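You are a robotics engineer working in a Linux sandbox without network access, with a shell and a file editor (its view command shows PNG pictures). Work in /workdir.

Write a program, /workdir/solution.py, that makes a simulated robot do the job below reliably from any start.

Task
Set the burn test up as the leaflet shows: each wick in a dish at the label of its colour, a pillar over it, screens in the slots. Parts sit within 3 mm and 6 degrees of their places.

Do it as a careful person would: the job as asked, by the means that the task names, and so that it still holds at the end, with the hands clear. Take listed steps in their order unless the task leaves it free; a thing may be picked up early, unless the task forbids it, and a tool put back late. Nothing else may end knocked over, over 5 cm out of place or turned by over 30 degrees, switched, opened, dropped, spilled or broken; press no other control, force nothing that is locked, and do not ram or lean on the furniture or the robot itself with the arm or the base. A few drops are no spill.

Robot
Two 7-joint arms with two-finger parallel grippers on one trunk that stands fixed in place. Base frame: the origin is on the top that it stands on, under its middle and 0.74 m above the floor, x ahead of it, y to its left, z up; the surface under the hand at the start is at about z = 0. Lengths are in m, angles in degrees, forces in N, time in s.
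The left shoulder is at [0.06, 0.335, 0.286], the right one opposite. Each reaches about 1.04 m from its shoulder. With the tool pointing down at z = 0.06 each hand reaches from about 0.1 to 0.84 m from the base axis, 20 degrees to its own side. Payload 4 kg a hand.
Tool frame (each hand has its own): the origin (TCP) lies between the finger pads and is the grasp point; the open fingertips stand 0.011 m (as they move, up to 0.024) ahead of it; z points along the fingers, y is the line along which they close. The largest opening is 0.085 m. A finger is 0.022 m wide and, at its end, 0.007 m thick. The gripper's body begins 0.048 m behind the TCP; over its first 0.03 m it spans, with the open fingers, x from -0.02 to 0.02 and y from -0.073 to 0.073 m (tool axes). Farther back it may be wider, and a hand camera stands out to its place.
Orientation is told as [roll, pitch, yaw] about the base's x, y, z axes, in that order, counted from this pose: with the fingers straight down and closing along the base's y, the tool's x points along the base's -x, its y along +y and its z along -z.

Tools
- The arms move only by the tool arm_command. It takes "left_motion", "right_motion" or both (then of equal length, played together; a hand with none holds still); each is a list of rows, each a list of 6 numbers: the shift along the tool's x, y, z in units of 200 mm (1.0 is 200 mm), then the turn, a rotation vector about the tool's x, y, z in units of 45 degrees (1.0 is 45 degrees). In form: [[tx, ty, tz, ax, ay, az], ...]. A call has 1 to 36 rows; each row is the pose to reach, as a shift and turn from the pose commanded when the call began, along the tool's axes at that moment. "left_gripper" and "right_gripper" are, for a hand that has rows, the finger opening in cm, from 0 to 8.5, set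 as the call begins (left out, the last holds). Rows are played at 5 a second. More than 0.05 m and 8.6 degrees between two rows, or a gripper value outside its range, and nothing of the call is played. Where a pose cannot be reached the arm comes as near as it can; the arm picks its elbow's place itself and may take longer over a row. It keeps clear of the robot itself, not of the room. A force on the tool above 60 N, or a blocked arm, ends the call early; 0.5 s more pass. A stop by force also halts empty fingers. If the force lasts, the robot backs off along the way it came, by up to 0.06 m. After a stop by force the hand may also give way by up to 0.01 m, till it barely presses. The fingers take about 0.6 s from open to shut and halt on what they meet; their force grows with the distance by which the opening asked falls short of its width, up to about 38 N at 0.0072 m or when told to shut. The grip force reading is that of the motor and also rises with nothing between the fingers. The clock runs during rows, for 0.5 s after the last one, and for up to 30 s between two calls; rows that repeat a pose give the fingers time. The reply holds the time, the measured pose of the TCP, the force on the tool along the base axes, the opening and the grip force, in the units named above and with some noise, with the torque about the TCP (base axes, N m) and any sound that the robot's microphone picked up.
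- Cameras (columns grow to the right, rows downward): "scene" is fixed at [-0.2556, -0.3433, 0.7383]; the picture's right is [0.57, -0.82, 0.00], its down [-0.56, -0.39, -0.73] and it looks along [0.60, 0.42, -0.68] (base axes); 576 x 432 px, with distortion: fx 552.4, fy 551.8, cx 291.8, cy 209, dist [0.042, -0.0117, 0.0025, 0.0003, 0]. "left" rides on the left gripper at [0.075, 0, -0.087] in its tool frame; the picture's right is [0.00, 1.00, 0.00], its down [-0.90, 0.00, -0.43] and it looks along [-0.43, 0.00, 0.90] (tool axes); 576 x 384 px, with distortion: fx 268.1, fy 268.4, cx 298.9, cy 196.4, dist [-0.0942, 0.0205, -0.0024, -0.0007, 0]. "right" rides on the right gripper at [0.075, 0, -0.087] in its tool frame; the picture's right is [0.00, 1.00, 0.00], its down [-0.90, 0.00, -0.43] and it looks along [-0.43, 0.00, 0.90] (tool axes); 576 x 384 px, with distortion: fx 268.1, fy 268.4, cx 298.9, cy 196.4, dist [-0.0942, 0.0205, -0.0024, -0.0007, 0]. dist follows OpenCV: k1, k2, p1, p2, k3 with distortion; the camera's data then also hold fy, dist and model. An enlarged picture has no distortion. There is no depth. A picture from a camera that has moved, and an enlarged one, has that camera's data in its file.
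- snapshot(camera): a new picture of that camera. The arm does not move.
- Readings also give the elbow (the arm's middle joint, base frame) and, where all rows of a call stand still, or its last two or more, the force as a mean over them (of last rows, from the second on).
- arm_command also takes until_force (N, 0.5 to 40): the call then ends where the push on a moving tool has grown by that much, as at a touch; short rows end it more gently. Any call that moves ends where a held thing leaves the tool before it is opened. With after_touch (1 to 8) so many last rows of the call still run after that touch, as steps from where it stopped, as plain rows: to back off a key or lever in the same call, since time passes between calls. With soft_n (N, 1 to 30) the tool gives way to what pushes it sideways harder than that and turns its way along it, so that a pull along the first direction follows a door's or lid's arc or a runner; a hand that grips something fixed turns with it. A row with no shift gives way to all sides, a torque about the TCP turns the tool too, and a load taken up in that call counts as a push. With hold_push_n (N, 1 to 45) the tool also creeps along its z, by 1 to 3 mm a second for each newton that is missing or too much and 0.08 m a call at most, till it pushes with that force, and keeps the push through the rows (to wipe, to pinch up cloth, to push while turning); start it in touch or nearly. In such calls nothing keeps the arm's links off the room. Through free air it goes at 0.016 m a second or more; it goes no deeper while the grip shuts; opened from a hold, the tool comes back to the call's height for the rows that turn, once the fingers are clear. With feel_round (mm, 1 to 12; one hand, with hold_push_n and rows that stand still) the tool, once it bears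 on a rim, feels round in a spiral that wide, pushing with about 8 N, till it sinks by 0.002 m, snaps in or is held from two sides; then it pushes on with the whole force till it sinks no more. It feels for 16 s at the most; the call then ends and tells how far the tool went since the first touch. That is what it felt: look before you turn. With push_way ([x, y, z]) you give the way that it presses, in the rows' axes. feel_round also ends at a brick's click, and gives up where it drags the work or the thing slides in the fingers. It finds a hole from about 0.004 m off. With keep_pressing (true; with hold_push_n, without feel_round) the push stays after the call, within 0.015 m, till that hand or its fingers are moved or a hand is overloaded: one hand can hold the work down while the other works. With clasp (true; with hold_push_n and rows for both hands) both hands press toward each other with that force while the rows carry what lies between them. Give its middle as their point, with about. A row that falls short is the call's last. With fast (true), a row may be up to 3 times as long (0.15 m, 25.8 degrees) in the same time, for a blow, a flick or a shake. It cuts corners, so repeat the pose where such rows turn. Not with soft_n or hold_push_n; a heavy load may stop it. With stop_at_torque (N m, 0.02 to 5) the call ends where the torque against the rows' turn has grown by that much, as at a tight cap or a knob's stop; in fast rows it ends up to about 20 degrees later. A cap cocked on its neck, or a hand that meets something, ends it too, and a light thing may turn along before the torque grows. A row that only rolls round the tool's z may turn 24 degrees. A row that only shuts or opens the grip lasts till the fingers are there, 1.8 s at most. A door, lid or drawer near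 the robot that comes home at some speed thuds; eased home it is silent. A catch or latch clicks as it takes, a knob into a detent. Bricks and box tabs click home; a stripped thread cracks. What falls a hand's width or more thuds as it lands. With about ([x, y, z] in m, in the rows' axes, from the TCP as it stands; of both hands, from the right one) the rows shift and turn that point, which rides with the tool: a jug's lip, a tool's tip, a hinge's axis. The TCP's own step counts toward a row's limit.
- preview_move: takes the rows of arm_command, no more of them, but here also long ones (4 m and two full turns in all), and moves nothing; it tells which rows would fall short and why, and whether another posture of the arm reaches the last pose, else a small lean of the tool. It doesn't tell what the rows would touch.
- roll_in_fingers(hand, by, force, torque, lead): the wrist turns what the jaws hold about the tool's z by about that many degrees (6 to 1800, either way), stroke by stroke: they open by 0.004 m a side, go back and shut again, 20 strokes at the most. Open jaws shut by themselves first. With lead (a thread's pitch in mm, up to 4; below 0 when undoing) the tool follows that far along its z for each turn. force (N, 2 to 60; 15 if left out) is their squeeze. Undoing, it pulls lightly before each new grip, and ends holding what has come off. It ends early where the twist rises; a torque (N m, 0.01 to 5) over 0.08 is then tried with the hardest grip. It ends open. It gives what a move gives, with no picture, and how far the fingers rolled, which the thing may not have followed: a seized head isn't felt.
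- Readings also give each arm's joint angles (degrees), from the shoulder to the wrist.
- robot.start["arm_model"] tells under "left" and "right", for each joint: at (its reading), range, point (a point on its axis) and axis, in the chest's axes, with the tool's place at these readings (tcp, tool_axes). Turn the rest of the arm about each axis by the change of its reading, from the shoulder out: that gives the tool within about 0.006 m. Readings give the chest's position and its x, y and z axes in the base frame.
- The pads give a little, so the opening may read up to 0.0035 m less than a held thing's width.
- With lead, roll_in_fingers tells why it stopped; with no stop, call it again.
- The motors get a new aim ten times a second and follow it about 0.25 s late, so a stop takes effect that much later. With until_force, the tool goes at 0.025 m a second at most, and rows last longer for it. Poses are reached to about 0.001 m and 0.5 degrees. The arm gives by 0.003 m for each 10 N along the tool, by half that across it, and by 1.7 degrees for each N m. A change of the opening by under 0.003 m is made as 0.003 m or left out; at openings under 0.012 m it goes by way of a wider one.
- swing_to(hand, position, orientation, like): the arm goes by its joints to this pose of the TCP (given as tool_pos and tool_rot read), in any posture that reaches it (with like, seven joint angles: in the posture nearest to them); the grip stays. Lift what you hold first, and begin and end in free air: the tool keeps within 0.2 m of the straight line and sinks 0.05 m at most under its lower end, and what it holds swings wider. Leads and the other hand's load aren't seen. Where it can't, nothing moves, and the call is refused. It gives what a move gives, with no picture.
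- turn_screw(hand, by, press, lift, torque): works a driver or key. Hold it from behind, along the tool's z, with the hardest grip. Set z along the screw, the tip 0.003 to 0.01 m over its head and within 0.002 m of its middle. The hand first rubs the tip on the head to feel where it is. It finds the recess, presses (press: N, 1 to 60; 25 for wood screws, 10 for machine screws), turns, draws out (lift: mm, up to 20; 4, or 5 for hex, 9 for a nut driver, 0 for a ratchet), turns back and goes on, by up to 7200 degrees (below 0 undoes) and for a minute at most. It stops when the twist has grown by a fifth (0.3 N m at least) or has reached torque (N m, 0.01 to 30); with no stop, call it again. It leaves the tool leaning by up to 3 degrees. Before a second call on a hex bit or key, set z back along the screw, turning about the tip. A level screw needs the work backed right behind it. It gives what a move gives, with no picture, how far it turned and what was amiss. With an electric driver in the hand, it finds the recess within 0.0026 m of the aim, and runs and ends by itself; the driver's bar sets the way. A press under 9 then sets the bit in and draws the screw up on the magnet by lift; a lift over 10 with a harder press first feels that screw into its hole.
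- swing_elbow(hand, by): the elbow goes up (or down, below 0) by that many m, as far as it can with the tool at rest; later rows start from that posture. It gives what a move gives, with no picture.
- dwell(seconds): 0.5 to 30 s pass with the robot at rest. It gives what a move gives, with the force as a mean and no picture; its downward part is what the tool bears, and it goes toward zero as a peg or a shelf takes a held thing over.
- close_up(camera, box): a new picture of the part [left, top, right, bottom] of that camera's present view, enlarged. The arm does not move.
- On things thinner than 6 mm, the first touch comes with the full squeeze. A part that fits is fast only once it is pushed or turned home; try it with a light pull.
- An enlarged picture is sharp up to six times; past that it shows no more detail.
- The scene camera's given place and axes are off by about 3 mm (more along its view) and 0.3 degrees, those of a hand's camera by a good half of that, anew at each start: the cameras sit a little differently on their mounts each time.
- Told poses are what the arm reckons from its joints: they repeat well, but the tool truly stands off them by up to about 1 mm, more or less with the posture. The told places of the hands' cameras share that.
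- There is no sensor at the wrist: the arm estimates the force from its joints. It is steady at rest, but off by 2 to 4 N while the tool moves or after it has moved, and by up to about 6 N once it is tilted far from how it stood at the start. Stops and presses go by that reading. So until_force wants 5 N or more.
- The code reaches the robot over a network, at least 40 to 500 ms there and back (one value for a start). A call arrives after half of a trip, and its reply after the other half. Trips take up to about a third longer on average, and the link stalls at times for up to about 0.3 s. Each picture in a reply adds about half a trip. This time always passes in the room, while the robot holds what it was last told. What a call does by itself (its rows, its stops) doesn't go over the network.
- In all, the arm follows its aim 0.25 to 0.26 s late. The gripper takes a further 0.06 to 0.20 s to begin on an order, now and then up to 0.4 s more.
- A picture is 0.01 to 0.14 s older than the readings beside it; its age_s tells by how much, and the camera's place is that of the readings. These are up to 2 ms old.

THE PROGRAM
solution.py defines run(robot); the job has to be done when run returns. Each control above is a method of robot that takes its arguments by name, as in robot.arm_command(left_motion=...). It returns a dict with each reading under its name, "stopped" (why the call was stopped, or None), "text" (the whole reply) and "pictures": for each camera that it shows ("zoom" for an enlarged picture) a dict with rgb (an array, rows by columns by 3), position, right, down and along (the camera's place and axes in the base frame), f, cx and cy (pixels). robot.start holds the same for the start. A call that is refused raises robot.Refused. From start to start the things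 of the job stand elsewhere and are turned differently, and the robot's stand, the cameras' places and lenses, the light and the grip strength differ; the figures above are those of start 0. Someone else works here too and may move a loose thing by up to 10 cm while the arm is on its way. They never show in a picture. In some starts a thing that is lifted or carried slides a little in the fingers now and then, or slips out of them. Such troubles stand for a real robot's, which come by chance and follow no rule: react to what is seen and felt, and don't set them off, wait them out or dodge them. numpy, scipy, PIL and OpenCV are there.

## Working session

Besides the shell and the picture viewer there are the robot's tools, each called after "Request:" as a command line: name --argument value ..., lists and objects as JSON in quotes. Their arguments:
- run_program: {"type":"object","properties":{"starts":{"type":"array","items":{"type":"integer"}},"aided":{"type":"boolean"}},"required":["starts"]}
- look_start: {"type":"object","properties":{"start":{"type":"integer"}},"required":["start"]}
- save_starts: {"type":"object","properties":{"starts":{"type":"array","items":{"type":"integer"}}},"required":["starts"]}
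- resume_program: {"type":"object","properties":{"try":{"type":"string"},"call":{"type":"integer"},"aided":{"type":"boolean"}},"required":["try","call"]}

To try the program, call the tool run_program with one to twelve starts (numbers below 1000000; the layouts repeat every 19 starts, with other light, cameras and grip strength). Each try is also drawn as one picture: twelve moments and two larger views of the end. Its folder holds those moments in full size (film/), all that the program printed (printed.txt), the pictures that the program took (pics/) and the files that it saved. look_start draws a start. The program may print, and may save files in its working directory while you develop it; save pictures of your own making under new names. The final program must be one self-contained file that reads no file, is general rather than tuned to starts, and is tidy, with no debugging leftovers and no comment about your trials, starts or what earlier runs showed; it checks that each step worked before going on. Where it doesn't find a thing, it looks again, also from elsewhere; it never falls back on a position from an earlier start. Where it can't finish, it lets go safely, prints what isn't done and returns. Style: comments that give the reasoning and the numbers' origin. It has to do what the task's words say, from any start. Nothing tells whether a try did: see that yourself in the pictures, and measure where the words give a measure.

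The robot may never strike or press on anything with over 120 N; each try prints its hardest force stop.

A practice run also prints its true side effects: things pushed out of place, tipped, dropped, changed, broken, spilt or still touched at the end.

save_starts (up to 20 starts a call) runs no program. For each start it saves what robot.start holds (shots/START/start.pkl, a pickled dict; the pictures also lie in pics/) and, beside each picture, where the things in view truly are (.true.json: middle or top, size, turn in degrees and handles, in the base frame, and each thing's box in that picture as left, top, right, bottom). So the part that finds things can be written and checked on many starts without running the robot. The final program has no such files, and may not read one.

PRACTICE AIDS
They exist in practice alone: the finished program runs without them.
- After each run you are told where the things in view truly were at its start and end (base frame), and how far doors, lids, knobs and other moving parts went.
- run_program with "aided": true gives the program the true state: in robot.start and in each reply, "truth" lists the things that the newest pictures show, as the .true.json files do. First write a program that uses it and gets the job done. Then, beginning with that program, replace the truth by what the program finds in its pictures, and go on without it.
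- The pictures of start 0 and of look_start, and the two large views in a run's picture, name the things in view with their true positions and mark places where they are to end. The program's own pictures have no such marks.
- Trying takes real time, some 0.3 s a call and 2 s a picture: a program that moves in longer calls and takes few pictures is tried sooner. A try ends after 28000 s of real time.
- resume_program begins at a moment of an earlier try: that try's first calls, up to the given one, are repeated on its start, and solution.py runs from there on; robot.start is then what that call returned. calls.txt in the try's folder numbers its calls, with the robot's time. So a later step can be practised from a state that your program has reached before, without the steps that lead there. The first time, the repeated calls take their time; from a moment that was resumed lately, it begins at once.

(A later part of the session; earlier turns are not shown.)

```bash
cd /workdir; sed -n 150,330p runs/027_start63/log.txt | grep -v "swing#\|fit v\|slab v" | cut -c1-200 | head -110; cat src/g_job.py
```

```text
 474.4    mv#239 l [242.9 589.3  28.2] e [-0.1  0.3  2.6] 0.2deg F [-1.  -0.9  4.8] gap 17.7 q [-76  36  -7 130 -37  21  18] 
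 475.3    mv#240 l [243.2 589.5  29. ] e [0.2 0.5 0.4] 0.2deg F [-1.2 -0.5 -1. ] gap 17.7 q [-76  36  -7 130 -37  21  18] 
 477.0    mv#241 l [243.2 589.7  29.2] e [0.2 0.7 0.6] 0.2deg F [-1.1  0.4 -0.7] gap 0.0 q [-76  36  -7 130 -37  21  18] 
 478.8    mv#242 l [244.  589.   29.4] e [1.  0.  0.8] 0.2deg F [-1.1 -0.1 -1.5] gap 18.0 q [-76  36  -7 130 -37  21  18] 
 480.3    mv#243 l [231.  596.3  76.7] e [0.5 0.2 0.2] 0.3deg F [-0.6  0.1 -1.5] gap 18.0 q [-74  28  -1 128 -31  32  14] 
 482.4    mv#244 l [230.9 596.4  76.7] e [0.4 0.3 0.2] 0.2deg F [-0.8 -0.2 -1.5] gap 85.3 q [-74  28  -1 128 -31  32  14] 
 482.4 PRINT Trouble: the fingers missed the red wick
 517.9   strays wick []
 517.9 GATHER [('blue wick', [432.0, 545.0, 43.0], 0), ('green wick', [363.0, 539.0, 43.0], 0), ('red wick', [250.0, 586.0, 6.0], 97), ('pillar', [241.0, -16.0, 35.0], 0), ('pillar', [268.0, -127.0, 3
 517.9 INSPECT ['dish', 'dish', 'dish']
 558.9 SURVEY [('blue wick', [432.0, 545.0, 43.0], 0), ('green wick', [363.0, 539.0, 43.0], 0), ('red wick', [250.0, 586.0, 6.0], 97), ('pillar', [241.0, -16.0, 35.0], 0), ('pillar', [268.0, -127.0, 3
 558.9 PLAN red wick left lean -90 tilt 97 cost 1.1 [249.7 585.9   6.2] -> [185.7 486.    7. ] STATION
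 570.6    mv#291 l [249.5 593.4  80.3] e [-0.7 -0.2 -0.3] 0.2deg F [-1.2 -0.4  1.1] gap 85.3 q [-58  28   0 121  -6  37 -24] 
 572.3    mv#293 l [250.1 594.4  81.8] e [ 0.1 -0.2  0.6] 0.3deg F [-1.4 -0.9  0.8] gap 18.0 q [-57  28   0 121  -6  37 -24] 
 575.8    mv#294 l [249.5 589.1  34. ] e [-0.1  0.6  0.4] 0.3deg F [-1.4  0.5 -1.6] gap 18.0 q [-58  34  -2 124  -5  28 -24] 
 578.6    mv#295 l [249.6 588.9  28.2] e [-0.   0.4  0.5] 0.3deg F [-0.9  0.9 -2.1] gap 18.0 q [-58  35  -2 124  -5  27 -24] 
 579.5    mv#296 l [249.6 589.   28.2] e [-0.   0.5 -0.4] 0.3deg F [-0.7  1.  -2.2] gap 18.0 q [-58  35  -2 124  -5  27 -24] 
 581.4    mv#297 l [249.8 590.   30. ] e [0.2 1.5 1.4] 0.2deg F [-0.9  1.7  2.5] gap 0.0 q [-58  35  -2 124  -5  27 -24] 
 583.7    mv#298 l [249.7 589.6  30.2] e [0.1 1.1 1.6] 0.2deg F [-0.9  0.6 -1.2] gap 18.0 q [-58  35  -2 124  -5  27 -24] 
 585.2    mv#299 l [250.  594.9  78.9] e [-0.   0.3  0.7] 0.3deg F [-0.9  1.4 -1.8] gap 18.0 q [-58  28  -1 121  -5  37 -25] 
 587.7    mv#300 l [250.1 594.8  78.5] e [0.1 0.2 0.3] 0.2deg F [-1.   1.2 -1.8] gap 85.3 q [-58  28  -1 121  -5  37 -25] 
 587.7 PRINT Trouble: the fingers missed the red wick
 623.9   strays wick []
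 623.9 GATHER [('blue wick', [432.0, 545.0, 43.0], 0), ('green wick', [363.0, 539.0, 43.0], 0), ('red wick', [252.0, 586.0, 6.0], 96), ('pillar', [268.0, -127.0, 34.0], 0), ('pillar', [241.0, -15.0, 3
 623.9 INSPECT ['dish', 'dish', 'dish']
 664.6 SURVEY [('blue wick', [432.0, 545.0, 43.0], 0), ('green wick', [363.0, 539.0, 43.0], 0), ('red wick', [252.0, 586.0, 6.0], 96), ('pillar', [268.0, -127.0, 34.0], 0), ('pillar', [241.0, -15.0, 3
 664.6 PLAN red wick left lean -90 tilt 96 cost 1.1 [252.2 585.5   6.4] -> [185.7 486.    7. ] STATION
 677.5    mv#347 l [252.6 592.2  79. ] e [ 0.3 -0.4 -0.2] 0.2deg F [-0.3 -0.3 -1.2] gap 85.3 q [-58  28   0 122  -6  36 -27] 
 679.1    mv#349 l [252.6 593.4  79.3] e [ 0.6 -0.3  0.1] 0.2deg F [ 0.   0.1 -1.2] gap 18.0 q [-58  28   0 122  -6  36 -27] 
 681.8    mv#350 l [252.  587.3  31.3] e [ 0.  -0.7 -0.2] 0.2deg F [-1.  -0.3 -1.9] gap 18.0 q [-58  34  -2 125  -6  26 -27] 
 684.5    mv#351 l [252.2 587.5  26.1] e [ 0.2 -0.5  0.5] 0.2deg F [-0.3 -0.1 -0.6] gap 18.0 q [-58  35  -2 125  -6  25 -27] 
 685.4    mv#352 l [252.2 587.6  26.2] e [ 0.2 -0.4 -0.3] 0.2deg F [-0.6 -0.1 -0.4] gap 18.0 q [-58  35  -2 125  -6  25 -27] 
 687.3    mv#353 l [252.2 587.6  26.2] e [ 0.2 -0.4 -0.3] 0.2deg F [-0.2  0.  -0.5] gap 2.5 q [-58  35  -2 125  -6  25 -27] 
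 692.8    mv#354 l [187.2 491.6  73.4] e [-0.2 -0.4  0.5] 0.2deg F [-2.2 -1.1  0.6] gap 2.5 q [-76  29 -27 133  14  38  37] 
 693.8    mv#355 l [187.2 490.1  38.4] e [ 0.2 -0.7  0.6] 0.2deg F [-0.1 -0.5  0. ] gap 2.5 q [-73  35 -23 135  18  30  34] 
 696.4    mv#356 l [186.8 489.6  28.2] e [-0.2 -1.2  5. ] 0.2deg F [-0.8 -0.7 -0.5] gap 2.5 q [-72  36 -21 135  19  28  33] TOUCH
 696.4   lower -> 2.3
 698.4    mv#357 l [187.1 490.2  28.3] e [0.3 0.6 0.1] 0.0deg F [-0.5 -0.7 -0.4] gap 18.0 q [-72  37 -21 135  19  28  34] 
 700.0    mv#358 l [192.7 503.3  76.3] e [-0.1  0.6  0.2] 0.1deg F [-0.2 -0.7 -1.4] gap 18.0 q [-77  29 -27 131  14  40  38] 
 702.1    mv#359 l [192.7 503.3  76.1] e [-0.1  0.6  0. ] 0.0deg F [-0.2 -0.7 -1.4] gap 85.3 q [-77  29 -27 131  14  40  38] 
 702.1 PLAN red wick left lean 50 tilt 97 cost 3.3 [185.9 485.    7. ] -> [244.7 255.1  53. ] 
 704.8    mv#361 l [192.6 504.1 160.2] e [-0.2  1.4  0.2] 0.1deg F [-1.3  0.3 -1.9] gap 85.3 q [-82  17 -32 124   5  58  46] 
 715.7    mv#363 l [235.6 485.5  58.9] e [-1.   0.3 -0.5] 0.2deg F [-1.2 -0.7 -2.2] gap 85.3 q [  13   62   55  111  -20   69 -126] 
 717.3    mv#365 l [234.9 488.   59.2] e [ 0.   0.6 -0.2] 0.2deg F [-2. -1. -3.] gap 18.3 q [  12   62   55  110  -20   70 -126] 
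 720.0    mv#366 l [198.4 486.3  27.1] e [ 0.1  0.3 -0.3] 0.2deg F [-1.9 -0.9 -2.3] gap 18.3 q [  10   65   52  117  -23   61 -123] 
 722.6    mv#367 l [198.2 486.1  24.4] e [-0.1  0.1  2.9] 0.2deg F [-2.3 -1.7 -1.2] gap 18.3 q [  10   66   52  117  -24   61 -123] TOUCH
 723.5    mv#368 l [198.1 486.   24.4] e [-0.2  0.  -0.4] 0.2deg F [-2.3 -1.7 -1.1] gap 18.3 q [  10   66   52  117  -24   61 -123] 
 725.4    mv#369 l [198.2 486.   24.5] e [-0.1  0.  -0.3] 0.2deg F [-2.3 -2.  -1.3] gap 2.5 q [  10   66   52  117  -24   61 -123] 
 740.2    mv#371 l [264.2 247.3 105.6] e [ 1.1 -0.   0. ] 0.3deg F [ 0.  -0.1 -2.9] gap 2.5 q [ 14  47 -12 104   6  80  -8] 
 742.0    mv#373 l [261.1 248.6  86.1] e [ 0.5  0.3 -0.2] 0.3deg F [-0.9 -0.7 -2.1] gap 2.5 q [ 14  46 -12 108   7  73  -8] 
 743.2    mv#375 l [259.2 249.5  86. ] e [ 0.1  0.6 -1. ] 0.3deg F [-0.6 -0.5 -2.9] gap 2.5 q [ 14  45 -12 109   7  71  -9] 
 746.9    mv#376 l [259.7 248.5  65.3] e [ 0.6 -0.4  0.4] 0.3deg F [-0.4 -0.2  2.1] gap 2.5 q [ 14  48 -12 109   7  69  -9] 
 746.9   lower -> -0.6
 748.6    mv#377 l [259.6 248.9  64.3] e [ 0.5 -0.  -0.6] 0.3deg F [-0.2 -0.1 -0.7] gap 18.0 q [ 14  48 -12 109   7  69  -9] 
 750.1    mv#378 l [291.8 235.5 100.6] e [ 0.5  0.3 -0. ] 0.3deg F [-2.1 -2.  -1.8] gap 18.0 q [ 14  46 -12 102   6  78  -8] 
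 752.2    mv#379 l [291.8 235.6 100.3] e [ 0.5  0.4 -0.3] 0.3deg F [-1.8 -2.  -1.8] gap 85.3 q [ 14  46 -12 102   6  78  -8] 
 752.2 INSPECT ['red wick']
 753.4    mv#380 l [291.9 234.7 160.5] e [ 0.6 -0.5  0.5] 0.3deg F [-1.5 -1.7 -2.3] gap 85.3 q [ 13  39 -14 100   6  86  -8] 
 760.1    mv#382 l [244.5 255.7 159.9] e [-0.2  0.6 -0.1] 0.1deg F [-2.  -0.5  0.7] gap 85.3 q [  23   -1    2  140    0   41 -101] 
 766.7    mv#386 l [244.7 255.1 160.1] e [-0.   0.   0.1] 0.3deg F [-0.9 -0.6  0.1] gap 85.3 q [ 24  -1   2 140   0  41 -22] 
 773.5    mv#390 l [244.4 255.9 159.9] e [-0.3  0.8 -0.1] 0.4deg F [-1.5  0.4  0.8] gap 85.3 q [ 24  -1   2 140   0  41  59] 
 773.5 PLAN blue wick left lean 0 tilt 0 cost 0.0 [432.4 545.4  43. ] -> [429.1 177.6  53. ] 
 779.3    mv#394 l [432.2 545.6 127.1] e [-0.2  0.2  0.1] 0.1deg F [-0.9 -0.1 -0.6] gap 85.3 q [-29  29   1 105  -1  46   1] 
 780.9    mv#396 l [432.8 546.2 126.7] e [-0.1  0.  -0.2] 0.3deg F [-1.5  0.2 -2.1] gap 18.3 q [-30  29   1 104  -1  47   1] 
 784.0    mv#397 l [432.2 545.4  76.7] e [-0.3 -0.4 -0.2] 0.2deg F [-1.  -0.3 -1.6] gap 18.3 q [-30  34   1 107  -1  39   2] 
 785.6    mv#398 l [432.4 545.5  76.9] e [-0.1 -0.3  0. ] 0.3deg F [-0.9 -0.2 -1.4] gap 2.5 q [-30  34   1 107  -1  39   2] 
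 792.5    mv#399 l [428.4 177.7 127.7] e [-0.7  0.1 -0.3] 0.3deg F [-1.4 -0.1 -1.8] gap 2.5 q [ 12  27 -14 110   9  44  -9] 
 794.3    mv#401 l [428.6 178.  107.7] e [ 0.   0.3 -0.5] 0.3deg F [-1.6  0.3  0.1] gap 2.5 q [ 12  29 -15 112  12  40 -11] 
 795.5    mv#403 l [428.6 177.8 108.1] e [-0.  -0.1 -0.2] 0.2deg F [-1.4  0.5  0.1] gap 2.5 q [ 12  29 -15 112  12  40 -11] 
 799.5    mv#404 l [428.5 177.6  86.8] e [-0.1 -0.3  1.3] 0.2deg F [-2.  -1.3  1.9] gap 2.5 q [ 12  31 -14 114  13  36 -12] 
 799.5   lower -> -0.5
 801.1    mv#405 l [428.6 177.5  85.6] e [-0.  -0.4  0.1] 0.3deg F [-1.6 -0.5 -0.8] gap 18.0 q [ 13  31 -14 114  13  36 -12] 
 802.6    mv#406 l [428.1 178.  136. ] e [-0.1  0.2  0.5] 0.2deg F [-2.  -0.8 -1.4] gap 18.0 q [ 11  26 -16 110  10  45  -9] 
 804.7    mv#407 l [428.  178.  135.5] e [-0.2  0.2 -0. ] 0.2deg F [-2.  -0.8 -1.3] gap 85.3 q [ 11  26 -16 110  10  45  -9] 
 804.7 INSPECT ['blue wick']
 805.6    mv#408 l [428.3 178.1 160.1] e [0.1 0.3 0.1] 0.3deg F [-1.6  0.1 -2.3] gap 85.3 q [ 10  23 -16 109   9  49  -8] 
 822.2 PLAN green wick left lean 0 tilt 0 cost 0.4 [363.4 538.9  43. ] -> [336.9 216.3  53. ] 
 827.5    mv#419 l [363.1 539.  126.8] e [-0.3  0.1 -0.2] 0.1deg F [-0.3  0.1 -0.6] gap 85.3 q [-34  23   2 116  -1  41   6] 
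 829.2    mv#421 l [363.7 539.9 127.1] e [-0.3  0.3  0.2] 0.2deg F [-0.1  0.2 -0.7] gap 18.0 q [-34  23   1 116  -1  42   6] 
 832.0    mv#422 l [363.4 539.3  76.7] e [-0.1  0.1 -0.2] 0.2deg F [-0.8 -1.  -1.6] gap 18.0 q [-34  29   1 119  -1  32   6] 
 833.9    mv#423 l [363.3 539.3  76.5] e [-0.2  0.1 -0.4] 0.1deg F [-0.5 -1.1 -1.5] gap 2.5 q [-34  29   1 119  -1  32   6] 
 838.2    mv#424 l [336.7 216.4 128. ] e [-0.2  0.1 -0. ] 0.1deg F [ 1.1 -1.3 -1.7] gap 2.5 q [  8  17 -17 128   8  36  -8] 
 840.1    mv#426 l [336.2 216.6 108.2] e [-0.4  0.2  0.1] 0.3deg F [-0.2  0.1 -0.2] gap 2.5 q [  9  20 -16 129  10  32 -10] 
 841.3    mv#428 l [336.4 216.6 108.6] e [-0.3  0.2  0.6] 0.3deg F [-0.1  0.1 -0.2] gap 2.5 q [  9  19 -16 129  10  32 -10] 
 845.2    mv#429 l [336.9 216.4  85.7] e [0.2 0.  1.2] 0.2deg F [-0.4  0.1  2.6] gap 2.5 q [ 11  23 -14 131  12  27 -12] 
 845.2   lower -> -1.3
 846.9    mv#430 l [336.5 216.3  84.3] e [-0.2 -0.1 -0.2] 0.2deg F [-0.5  0.  -1.2] gap 18.0 q [ 11  23 -14 131  12  27 -12] 
 848.4    mv#431 l [336.3 216.2 135. ] e [-0.3 -0.1  0.5] 0.2deg F [-0.1 -0.5 -2.2] gap 18.0 q [  8  16 -17 127   8  38  -8] 
 850.4    mv#432 l [336.5 216.3 134.7] e [-0.1  0.   0.2] 0.2deg F [-0.1 -0.6 -2. ] gap 85.3 q [  8  16 -17 127   8  38  -8] 
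 850.4 INSPECT ['green wick']
 851.4    mv#433 l [336.6 216.9 160. ] e [0.  0.6 0. ] 0.3deg F [-1.4 -0.2 -1.8] gap 85.3 q [  7  12 -18 125   6  43  -6] 
 868.0 PLAN pillar left lean 0 tilt 0 cost 0.1 [ 268.  -126.9   34.3] -> [429.1 177.6  48. ] 
 874.3    mv#444 l [ 268.  -126.9  107.1] e [-0.  -0.   0.1] 0.2deg F [-1.6 -1.2 -1.9] gap 85.3 q [64 38 -2 92  1 50 -6] 
 876.0    mv#446 l [ 267.9 -126.6  106.8] e [ 0.4  0.4 -0.4] 0.3deg F [-1.4 -1.2 -2.1] gap 52.4 q [64 38 -2 92  1 50 -6] 
 878.9    mv#447 l [ 267.  -126.5   57. ] e [-0.4  0.5 -0.2] 0.3deg F [ 0.4 -0.1 -1.1] gap 52.4 q [64 43 -2 94  1 43 -6] 
 880.7    mv#448 l [ 267.  -126.6   57. ] e [-0.4  0.4 -0.2] 0.4deg F [ 0.6  0.2 -1.2] gap 37.5 q [64 43 -2 94  1 43 -6] 
 886.8    mv#449 l [428.8 177.6 177.9] e [-0.3  0.  -0.8] 0.1deg F [-2.1  0.1 -1.1] gap 37.5 q [ 30  21  11 107  -5  52   5] 
 889.4    mv#451 l [427.7 178.4 140.5] e [-0.3  0.1 -0. ] 0.0deg F [-0.8 -0.7 -1.9] gap 37.5 q [ 30  24  10 111  -6  45   6] 
 890.7    mv#453 l [427.7 178.4 140.3] e [-0.3  0.1  0.1] 0.1deg F [-1.  -0.7 -1.7] gap 37.5 q [ 30  24  10 111  -6  45   6] 
 898.6    mv#454 l [428.  178.4  69.7] e [-0.   0.1  1.6] 0.1deg F [-1.2 -0.6  2.6] gap 37.5 q [ 29  32   9 115  -9  33  10] 
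 898.6   lower -> -0.5
 900.9    mv#455 l [427.9 178.4  69.7] e [-0.1  0.1  1.6] 0.1deg F [-1.  -0.6 -1.2] gap 52.1 q [ 29  32   9 115  -9  33  10] 
 902.4    mv#456 l [427.4 179.1 117.9] e [-0.3  0.6 -0.2] 0.1deg F [-0.8  0.5 -2.4] gap 52.1 q [ 30  26  10 113  -7  41   8] 
 904.3    mv#457 l [427.3 179.1 117.7] e [-0.4  0.6 -0.4] 0.1deg F [-0.6  0.7 -2.6] gap 85.3 q [ 30  26  10 112  -7  41   8] 
 904.3 INSPECT ['pillar']
 905.5    mv#458 l [427.4 178.8 160. ] e [-0.3  0.3  0. ] 0.1deg F [-1.3  0.2 -1.9] gap 85.3 q [ 30  22  11 109  -6  49   6] 
 922.7 PLAN pillar right lean 0 tilt 0 cost 0.2 [241.3 -15.4  35. ] -> [336.9 216.3  48. ] 
 932.2    mv#470 r [241.  -15.6 107.8] e [-0.3 -0.2  0.1] 0.2deg F [ 0.3  2.1 -1.8] gap 84.9 q [ 59  25  -2 118   1  37  -1] 
 933.9    mv#472 r [242.  -16.5 107.2] e [ 0.7 -0.1 -0.1] 0.1deg F [ 0.   2.7 -0.4] gap 52.1 q [ 58  25  -2 119   1  37  -1] 
 936.6    mv#473 r [241.2 -16.8  57.8] e [-0.  -0.3  0.5] 0.1deg F [-1.5  1.1  0.9] gap 52.1 q [ 59  31  -1 121   2  28  -2] 


# ---------------------------------------------------------------------------------------------
# The job
# ---------------------------------------------------------------------------------------------
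# Where the hands take their survey pictures, above all things.
SURVEY_HEIGHT = 0.32
SWEEPS = {"left": [(0.44, 0.48), (0.44, 0.30), (0.33, 0.26), (0.22, 0.30), (0.22, 0.48), (0.33, 0.52)],
          "right": [(0.44, -0.16), (0.44, 0.02), (0.33, 0.08), (0.22, 0.04), (0.22, -0.14), (0.33, -0.18)]}
TOUCH = 7  # N; the force reading is off by up to 4 N while the arm moves
# How far short of its seat a part may be let go. A dish has only 0.6 mm of play, but one that rests
# on the recess's rim, 9 mm up, tips in when it is free. A wick that misses its seat stays 3 mm up,
# a screen that misses its slot 15 mm.
SHORT = {"dish": 10 * MM, "wick": 1.3 * MM, "pillar": 3.5 * MM, "screen": 10 * MM}
# Where the tries to seat a part aim: picture and arm together are off by up to about 1.5 mm.
AIMS = np.array([(0, 0, 0), (0.5, 0.6, 0), (-0.5, -0.6, 0), (-1, 0.6, 0), (1, -0.6, 0), (0, 1.3, 0), (0, -1.3, 0)]) * MM
# The seats themselves keep a part within the task's 3 mm and 6 degrees: the loosest, a slot, lets a
# screen lean by 3.6 degrees, which moves its middle by 2.4 mm, and the pictures add up to 1.5 mm.
# A part that has missed its seat stands over 3 mm too high or leans by 6 degrees or more.
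MOST_ASIDE, MOST_UP, MOST_TILT = 4 * MM, 3 * MM, 5
MOST_TROUBLES, MOST_MOVES = 14, 35


def box_round(part, margin):
    points = HULLS[part.kind]
    return place(part.pose, corners(points.min(axis=0) - margin, points.max(axis=0) + margin))


def sits(part, goal):
    """Whether a part is at its place; a screen may face either way."""
    off = part.middle - goal.middle
    turned = angle_between(part.pose[:3, 0], goal.pose[:3, 0]) if part.kind == "screen" else 0
    return (part.name == goal.name and np.hypot(*off[:2]) < MOST_ASIDE and abs(off[2]) < MOST_UP
            and max(tilt_of(part.pose), min(turned, 180 - turned)) < MOST_TILT)


class Job:
    def __init__(self, robot):
        self.robot, self.arms = robot, [Arm(robot, hand) for hand in HANDS]
        self.room, self.slabs, self.outline = None, {}, None
        # Seats are parts in the slab's frame, in the order of the leaflet.
        self.seats, self.filled, self.loose = [], set(), []
        self.misses = []  # where a part was looked or reached for in vain
        self.surveys = self.moves = 0

    # What is known
< truncated lines 157-242 >
... for x in SLOT_X]
        ends = np.outer([-1, 1], [SLAB_HALF[0], 0, 0])
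        if not self.slabs or gap_between(place(slab, ends), place(self.slabs["left"], ends)).max() > 4 * MM:
            self.slabs = dict.fromkeys(HANDS, slab)
            for arm in self.arms:
                own = [view for view in views if view.hand == arm.hand] + list(self.circle(arm, slab[:3, 3]))
                self.slabs[arm.hand] = calibrate(own, self.outline, slab)

    def gather(self, views):
        """Finds a loose part for each open seat. What was twice sought in vain at its spot comes last."""
        def doubts(part):
            return sum(gap_between(miss, part.middle) < 20 * MM for miss in self.misses) // 2

        def chosen(found, seats):
            wanted, parts = [seat.colour for seat in seats], []
            for part in sorted(found, key=doubts):
                known = [other for other in placed + parts if other.kind == part.kind and other.colour == part.colour]
                if part.colour in wanted and all(gap_between(other.middle, part.middle) > 15 * MM for other in known):
                    wanted.remove(part.colour)
                    parts.append(part)
            return parts

        self.loose, placed = [], [self.on_slab(seat) for seat in self.filled]
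        for kind in HALF:
            seats = self.open_seats(kind)
            found = find_parts(kind, views, self.room) if seats else []
            parts = chosen(found, seats)
            if len(parts) < len(seats) or any(map(doubts, parts)):
                parts = chosen(found + find_strays(kind, views, self.room), seats)
            self.loose += parts
        self.room.furnish(self.slabs["left"], self.loose)
        self.loose = [self.room.rested(part) for part in self.loose]

    def tell_ends(self, part):
        """Looks at one end of a lying pillar or dish from about 45 degrees, to see which end it is."""
        heading = np.degrees(np.arctan2(part.pose[1, 2], part.pose[0, 2]))
        poses = [upright_tool(part.middle + about("z", way) @ [0.14, 0, 0.12], way)
                 for way in heading + np.array([0, 30, -30, 180, 150, 210])]
        for space, pose in sorted(itertools.product(map(self.space, self.arms), poses),
                                  key=lambda option: option[0].cost(option[1], hand_boxes(OPEN, OPEN))):
            if space.route(pose):
                self.make_way_for(space.arm)
                self.travel(space.arm, pose)
                part.pose = self.sighted(part, space.arm.look(box_round(part, 8 * MM))).pose
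                return

    def slab_in(self, views, hidden_by=()):
        """The slab as one hand sees it just now. Only its part in the pictures is exact."""
        known = self.slabs[views[0].hand]
        slab, edges = fit(self.outline, known, views, (1.5, 1.5, 0.3, 0, 0, 0.3), known[:3, 3], hidden_by=hidden_by)
        if score_of(edges) < 0.3:
            raise Trouble("the slab is not where it was")
        return slab

    def sighted(self, part, view):
        """The part as a close picture shows it. What rests flat has a known height and tilt."""
        flat = tilt_of(part.pose) < 1 or lies(part.pose)
        seen, score = refit(part, [view], (3, 3, 0.7, 0.7, 0.7, 2) if flat else (3, 3, 2, 2, 2, 2))
        if score < SEEN_FREE:
            seen, score = refit(seen, [view], (6, 6, 3, 3, 3, 5))
        if score < SEEN_FREE:
            self.misses.append(part.middle)
            raise Trouble(f"the {part.name} is not where it was")
        return right_way_round(seen, view) if may_be_reversed(seen) else seen

    def exposed(self):
        """The filled seats but for those whose dish or wick a pillar hides, and holds."""
        pillars = [part for part in self.loose + [self.on_slab(seat) for seat in self.filled] if part.kind == "pillar"]
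        return [seat for seat in self.seats if seat in self.filled and not (seat.kind in ("dish", "wick") and any(
            gap_between(self.on_slab(seat).middle[:2], pillar.middle[:2]) < 10 * MM for pillar in pillars))]

    def close_look(self, arm, seat):
        """A picture of a seat's part, without what the parts on the camera's side of it hide."""
        view = arm.look(box_round(self.on_slab(seat), 8 * MM))
        eye = place(inverse(self.slabs["left"]), view.camera[:3, 3])
        for other in self.filled:
            if (other.pose[0, 3] - seat.pose[0, 3]) * (eye[0] - other.pose[0, 3]) > 0:
                view.cover(view.clear, box_round(self.on_slab(other), 4 * MM))
        return view

    def inspect(self, seats, first=None):
        """Looks at filled seats from several sides, as one picture hardly shows a lean toward the
        camera. A part that is askew becomes loose again. Returns whether none is missing."""
        middle = np.mean([self.on_slab(seat).middle for seat in seats], axis=0)
        # An arm reaches best at about 0.4 m from its shoulder.
        arms = sorted(self.arms, key=lambda arm: abs(gap_between(arm.model_points[0], middle) - 0.4))
        for arm in [first, self.other(first)] if first else arms:
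            shots = [[wide] + [self.close_look(arm, seat) for seat in seats] for wide in self.circle(arm, middle)]
            if len(shots) >= 2:
                break
        else:
            raise Trouble("there is no free way to look at the slab")
        wides, *closes = zip(*shots)
        slab, all_there = self.slab_in(wides), True
        for seat, views in zip(seats, closes):
            goal = self.on_slab(seat, slab)
            pose, edges = fit(outline_of(goal), goal.pose, views, (2, 2, 2, 5, 5, 1), goal.pose[:3, 3])
            seen, there = Part(goal.kind, pose, goal.colour), bool(score_of(edges) > SEEN_PARTLY)
            if there and seat.kind == "pillar":
                seen = right_way_round(seen, views[0])
            if not (there and sits(seen, goal)):
                print(f"A {seat.name} is {'askew' if there else 'not at its place'}.")
                self.filled.remove(seat)
                self.loose += [seen] * there
                all_there &= there
        return all_there

    # Handling
    def take(self, plan, seen):
        """Grips the part where it has just been seen."""
        arm, grip = plan.arm, plan.grip
        plan.source = seen.pose @ inverse(plan.part.pose) @ plan.source
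        grasp = grasp_of(self.room, plan.part, plan.source, plan.lean)
        plan.grasp = plan.grasp if grasp is None else grasp
        pick = plan.source @ plan.grasp
        arm.move([backed(pick)], **{f"{arm.hand}_gripper": 100 * grip.wide})
        if plan.part.fallen or lies(seen.pose) and seen.kind == "wick":
            # It may lie only 3 mm high, and the arm's height is only good to 1 mm: feel the ground.
            # Then rise by 0.5 mm, and by as much as the fingertips advance when they close.
            advance = tip_of(grip.width) - tip_of(grip.wide)
            arm.move([shifted(pick, 2 * MM * UP)], step=0.005, until_force=TOUCH + 3)
            arm.follow([shifted(pick, -(4 * MM + advance) * UP)], step=0.6 * MM, until_force=TOUCH)
            arm.move([shifted(pick, (arm.tool[2, 3] - pick[2, 3] + 0.5 * MM + advance) * UP)])
        else:
            arm.move([pick], step=0.005, until_force=TOUCH + 3)
        plan.grasp = inverse(plan.source) @ arm.tool
        arm.grip(grip.shut)
        if not self.holds(plan):
            self.misses.append(seen.middle)
            raise Trouble(f"the fingers missed the {seen.name}")

    @staticmethod
    def holds(plan):
        """Empty fingers reach the opening asked; the pads give by up to 3.5 mm."""
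        return plan.grip.shut + 1.2 * MM < plan.arm.gap < plan.grip.width + 2.5 * MM

    def measure(self, plan, target):
        """Updates the grasp from a picture of the held part over its seat, and returns the target
        as that picture shows it."""
        arm = plan.arm
        held = Part(plan.part.kind, arm.tool @ inverse(plan.grasp), plan.part.colour)
        round_seat = target[:3, 3] + corners((-0.05, -0.05, 0.01), (0.05, 0.05, 0.01))
        view = arm.look(np.vstack([box_round(held, 5 * MM), round_seat]))
        held.pose = view.tool @ inverse(plan.grasp)
        held, score = in_fingers(held, view)
        if not self.holds(plan) or score < SEEN_PARTLY:
            raise Trouble(f"the {held.name} is not in the fingers as it was")
        plan.grasp = inverse(held.pose) @ view.tool
        slab = self.slab_in([view], [place(held.pose, HULLS[held.kind])])
        return slab @ inverse(self.slabs["left"]) @ plan.target

    def lower(self, plan, target):
        """Lets the part down by touch, to 2 mm past the target. Returns how high it stays over that."""
        arm = plan.arm
        way = (arm.tool @ inverse(plan.grasp))[2, 3] - target[2, 3] + 2 * MM
        arm.follow([shifted(arm.aim, -way * UP)], step=max(way / 35, 1.5 * MM), until_force=TOUCH)
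        return (arm.tool @ inverse(plan.grasp))[2, 3] - target[2, 3]

    def hook_in(self, plan, target):
        """The slot has no chamfer and less play than the arm strays by. So one corner goes in first,
        6 mm deep. It is slid 1.5 mm further than the slot's end lets it (about 4 N), and the screen is
        stood up about it, guided by the walls. Returns whether all that went freely."""
        if self.lower(plan, corner_first(target, 4 * MM)) > 0.5 * MM:
            return False
        way = [corner_first(target, 6 * MM, -2 * MM, lean) for lean in (12, 9, 6, 3, 0)]
        return not plan.arm.follow(way @ plan.grasp, step=2 * MM, until_force=2 * TOUCH)

    def seat(self, plan):
        """Brings the held part from over its seat into it. Each new try aims a little to one side."""
        arm, kind, target = plan.arm, plan.part.kind, plan.target
        for aim in AIMS:
            for _ in range(2):
                target = self.measure(plan, target) @ pose_of(aim)
                arm.move([poised(kind, target) @ plan.grasp], until_force=2 * TOUCH)
            if (kind != "screen" or self.hook_in(plan, target)) and self.lower(plan, target) < SHORT[kind]:
                return
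            arm.move([raised(arm.aim, (poised(kind, target) @ plan.grasp)[2, 3] + 5 * MM)])
        raise Trouble(f"the {plan.part.name} does not go in")

    def put_back(self, plan):
        """Takes a held part back along its way and sets it down where it came from, or below that."""
        arm = plan.arm
        self.make_way_for(arm)
        nearest = np.argmin([gap_between(pose[:2, 3], arm.tool[:2, 3]) for pose in plan.carry])
        arm.follow([*plan.carry[nearest::-1], shifted(plan.source, 20 * MM * UP) @ plan.grasp], until_force=TOUCH + 8)
        over_ground = self.room.clearance(place(plan.source, HULLS[plan.part.kind])).min()
        self.lower(plan, shifted(plan.source, -max(over_ground, 0) * UP))

    def release(self, plan, back=HOVER):
        """Opens at rest, draws back along the fingers, and opens wide to clear the camera's view."""
        plan.arm.grip(plan.grip.wide)
        plan.arm.follow([backed(plan.arm.aim, back)], step=0.015)
        plan.arm.grip(OPEN)

    def transfer(self, plan, seats, giver=None):
        """Takes a part from where it lies, or from the hand that follows the plan giver, to its goal:
        one of the seats, a station or the other hand. Then looks how it ended up."""
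        arm, seat = plan.arm, seats.get(plan.goal)
        if not giver:
            self.make_way_for(arm)
        self.travel(arm, backed(plan.source @ plan.grasp))
        seen = self.sighted(plan.part, arm.look(box_round(plan.part, 8 * MM)))
        if angle_between(seen.pose[:3, 2], plan.part.pose[:3, 2]) > 15:
            if giver:
                raise Trouble("the screen has turned in the fingers")
            plan.part.pose = seen.pose  # the next step plans anew
            return
        try:
            self.take(plan, seen)
            if giver:
                self.release(giver, WITHDRAWN)
                self.make_way_for(arm)
            arm.move(plan.carry, step=0.025, turn=6)
            if plan.onward:
                arm.move([plan.target @ plan.grasp])
                self.loose[self.loose.index(plan.part)] = plan.goal
                self.transfer(plan.onward, seats, plan)
                return
            if seat:
                self.seat(plan)
            else:
                arm.move([shifted(plan.target, 12 * MM * UP) @ plan.grasp])
                self.lower(plan, plan.target)
        except (Trouble, self.robot.Refused):
            if self.holds(plan):
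                self.put_back(plan)
            if arm.gap < OPEN - 2 * MM:
                self.release(plan)
            raise
        self.release(plan)
        self.loose.remove(plan.part)
        if seat:
            self.filled.add(seat)
            if not self.inspect([seat], arm):
                raise Trouble(f"the {seat.name} is lost")
        else:
            put = Part(plan.goal.kind, plan.target, plan.goal.colour)
            self.loose.append(self.room.rested(self.sighted(put, arm.look(box_round(put, 15 * MM)))))

    def step(self):
        """Moves one part of the kind that is due. What has fallen on the slab and may hide or pin
        a part that comes before it is cleared away first."""
        kind = self.open_seats()[0].kind
        for part in self.loose:
            if np.all(np.abs(place(inverse(self.slabs["left"]), part.middle)[:2]) < SLAB_HALF):
                if part.fallen:
                    kind = part.kind
                elif part.kind == "pillar" or part.kind == "wick" and kind == "dish":
                    plan = aside_plan(self.spaces, part)
                    if plan:
                        self.transfer(plan, {})
                        return self.survey()
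        seats = {self.on_slab(seat): seat for seat in self.open_seats(kind)}
        parts = [part for part in self.loose if part.kind == kind]
        if not parts:
            raise Trouble(f"a {self.open_seats(kind)[0].name} is not in sight")
        plan = next_plan(self.spaces, parts, list(seats))
        if not plan:
            self.misses += [part.middle for part in parts]
            raise Trouble(f"there is no free way to move a {kind}")
        return self.transfer(plan, seats)

    def work(self):
        self.survey()
        while self.open_seats() and self.moves < MOST_MOVES:
            self.moves += 1
            self.step()
            if not self.open_seats():
                self.inspect(self.exposed())


def run(robot):
    job = Job(robot)
    for _ in range(MOST_TROUBLES):
        try:
            job.work()
            break
        except (Trouble, robot.Refused) as trouble:
            print(f"Trouble: {trouble}")
    for arm in job.arms:
        arm.follow([raised(arm.aim, SURVEY_HEIGHT)])
    if job.seats and not job.open_seats():
        print("The burn test is set up.")
    else:
        print("Not done:", ", ".join(seat.name for seat in job.open_seats()) or "all of it")
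```

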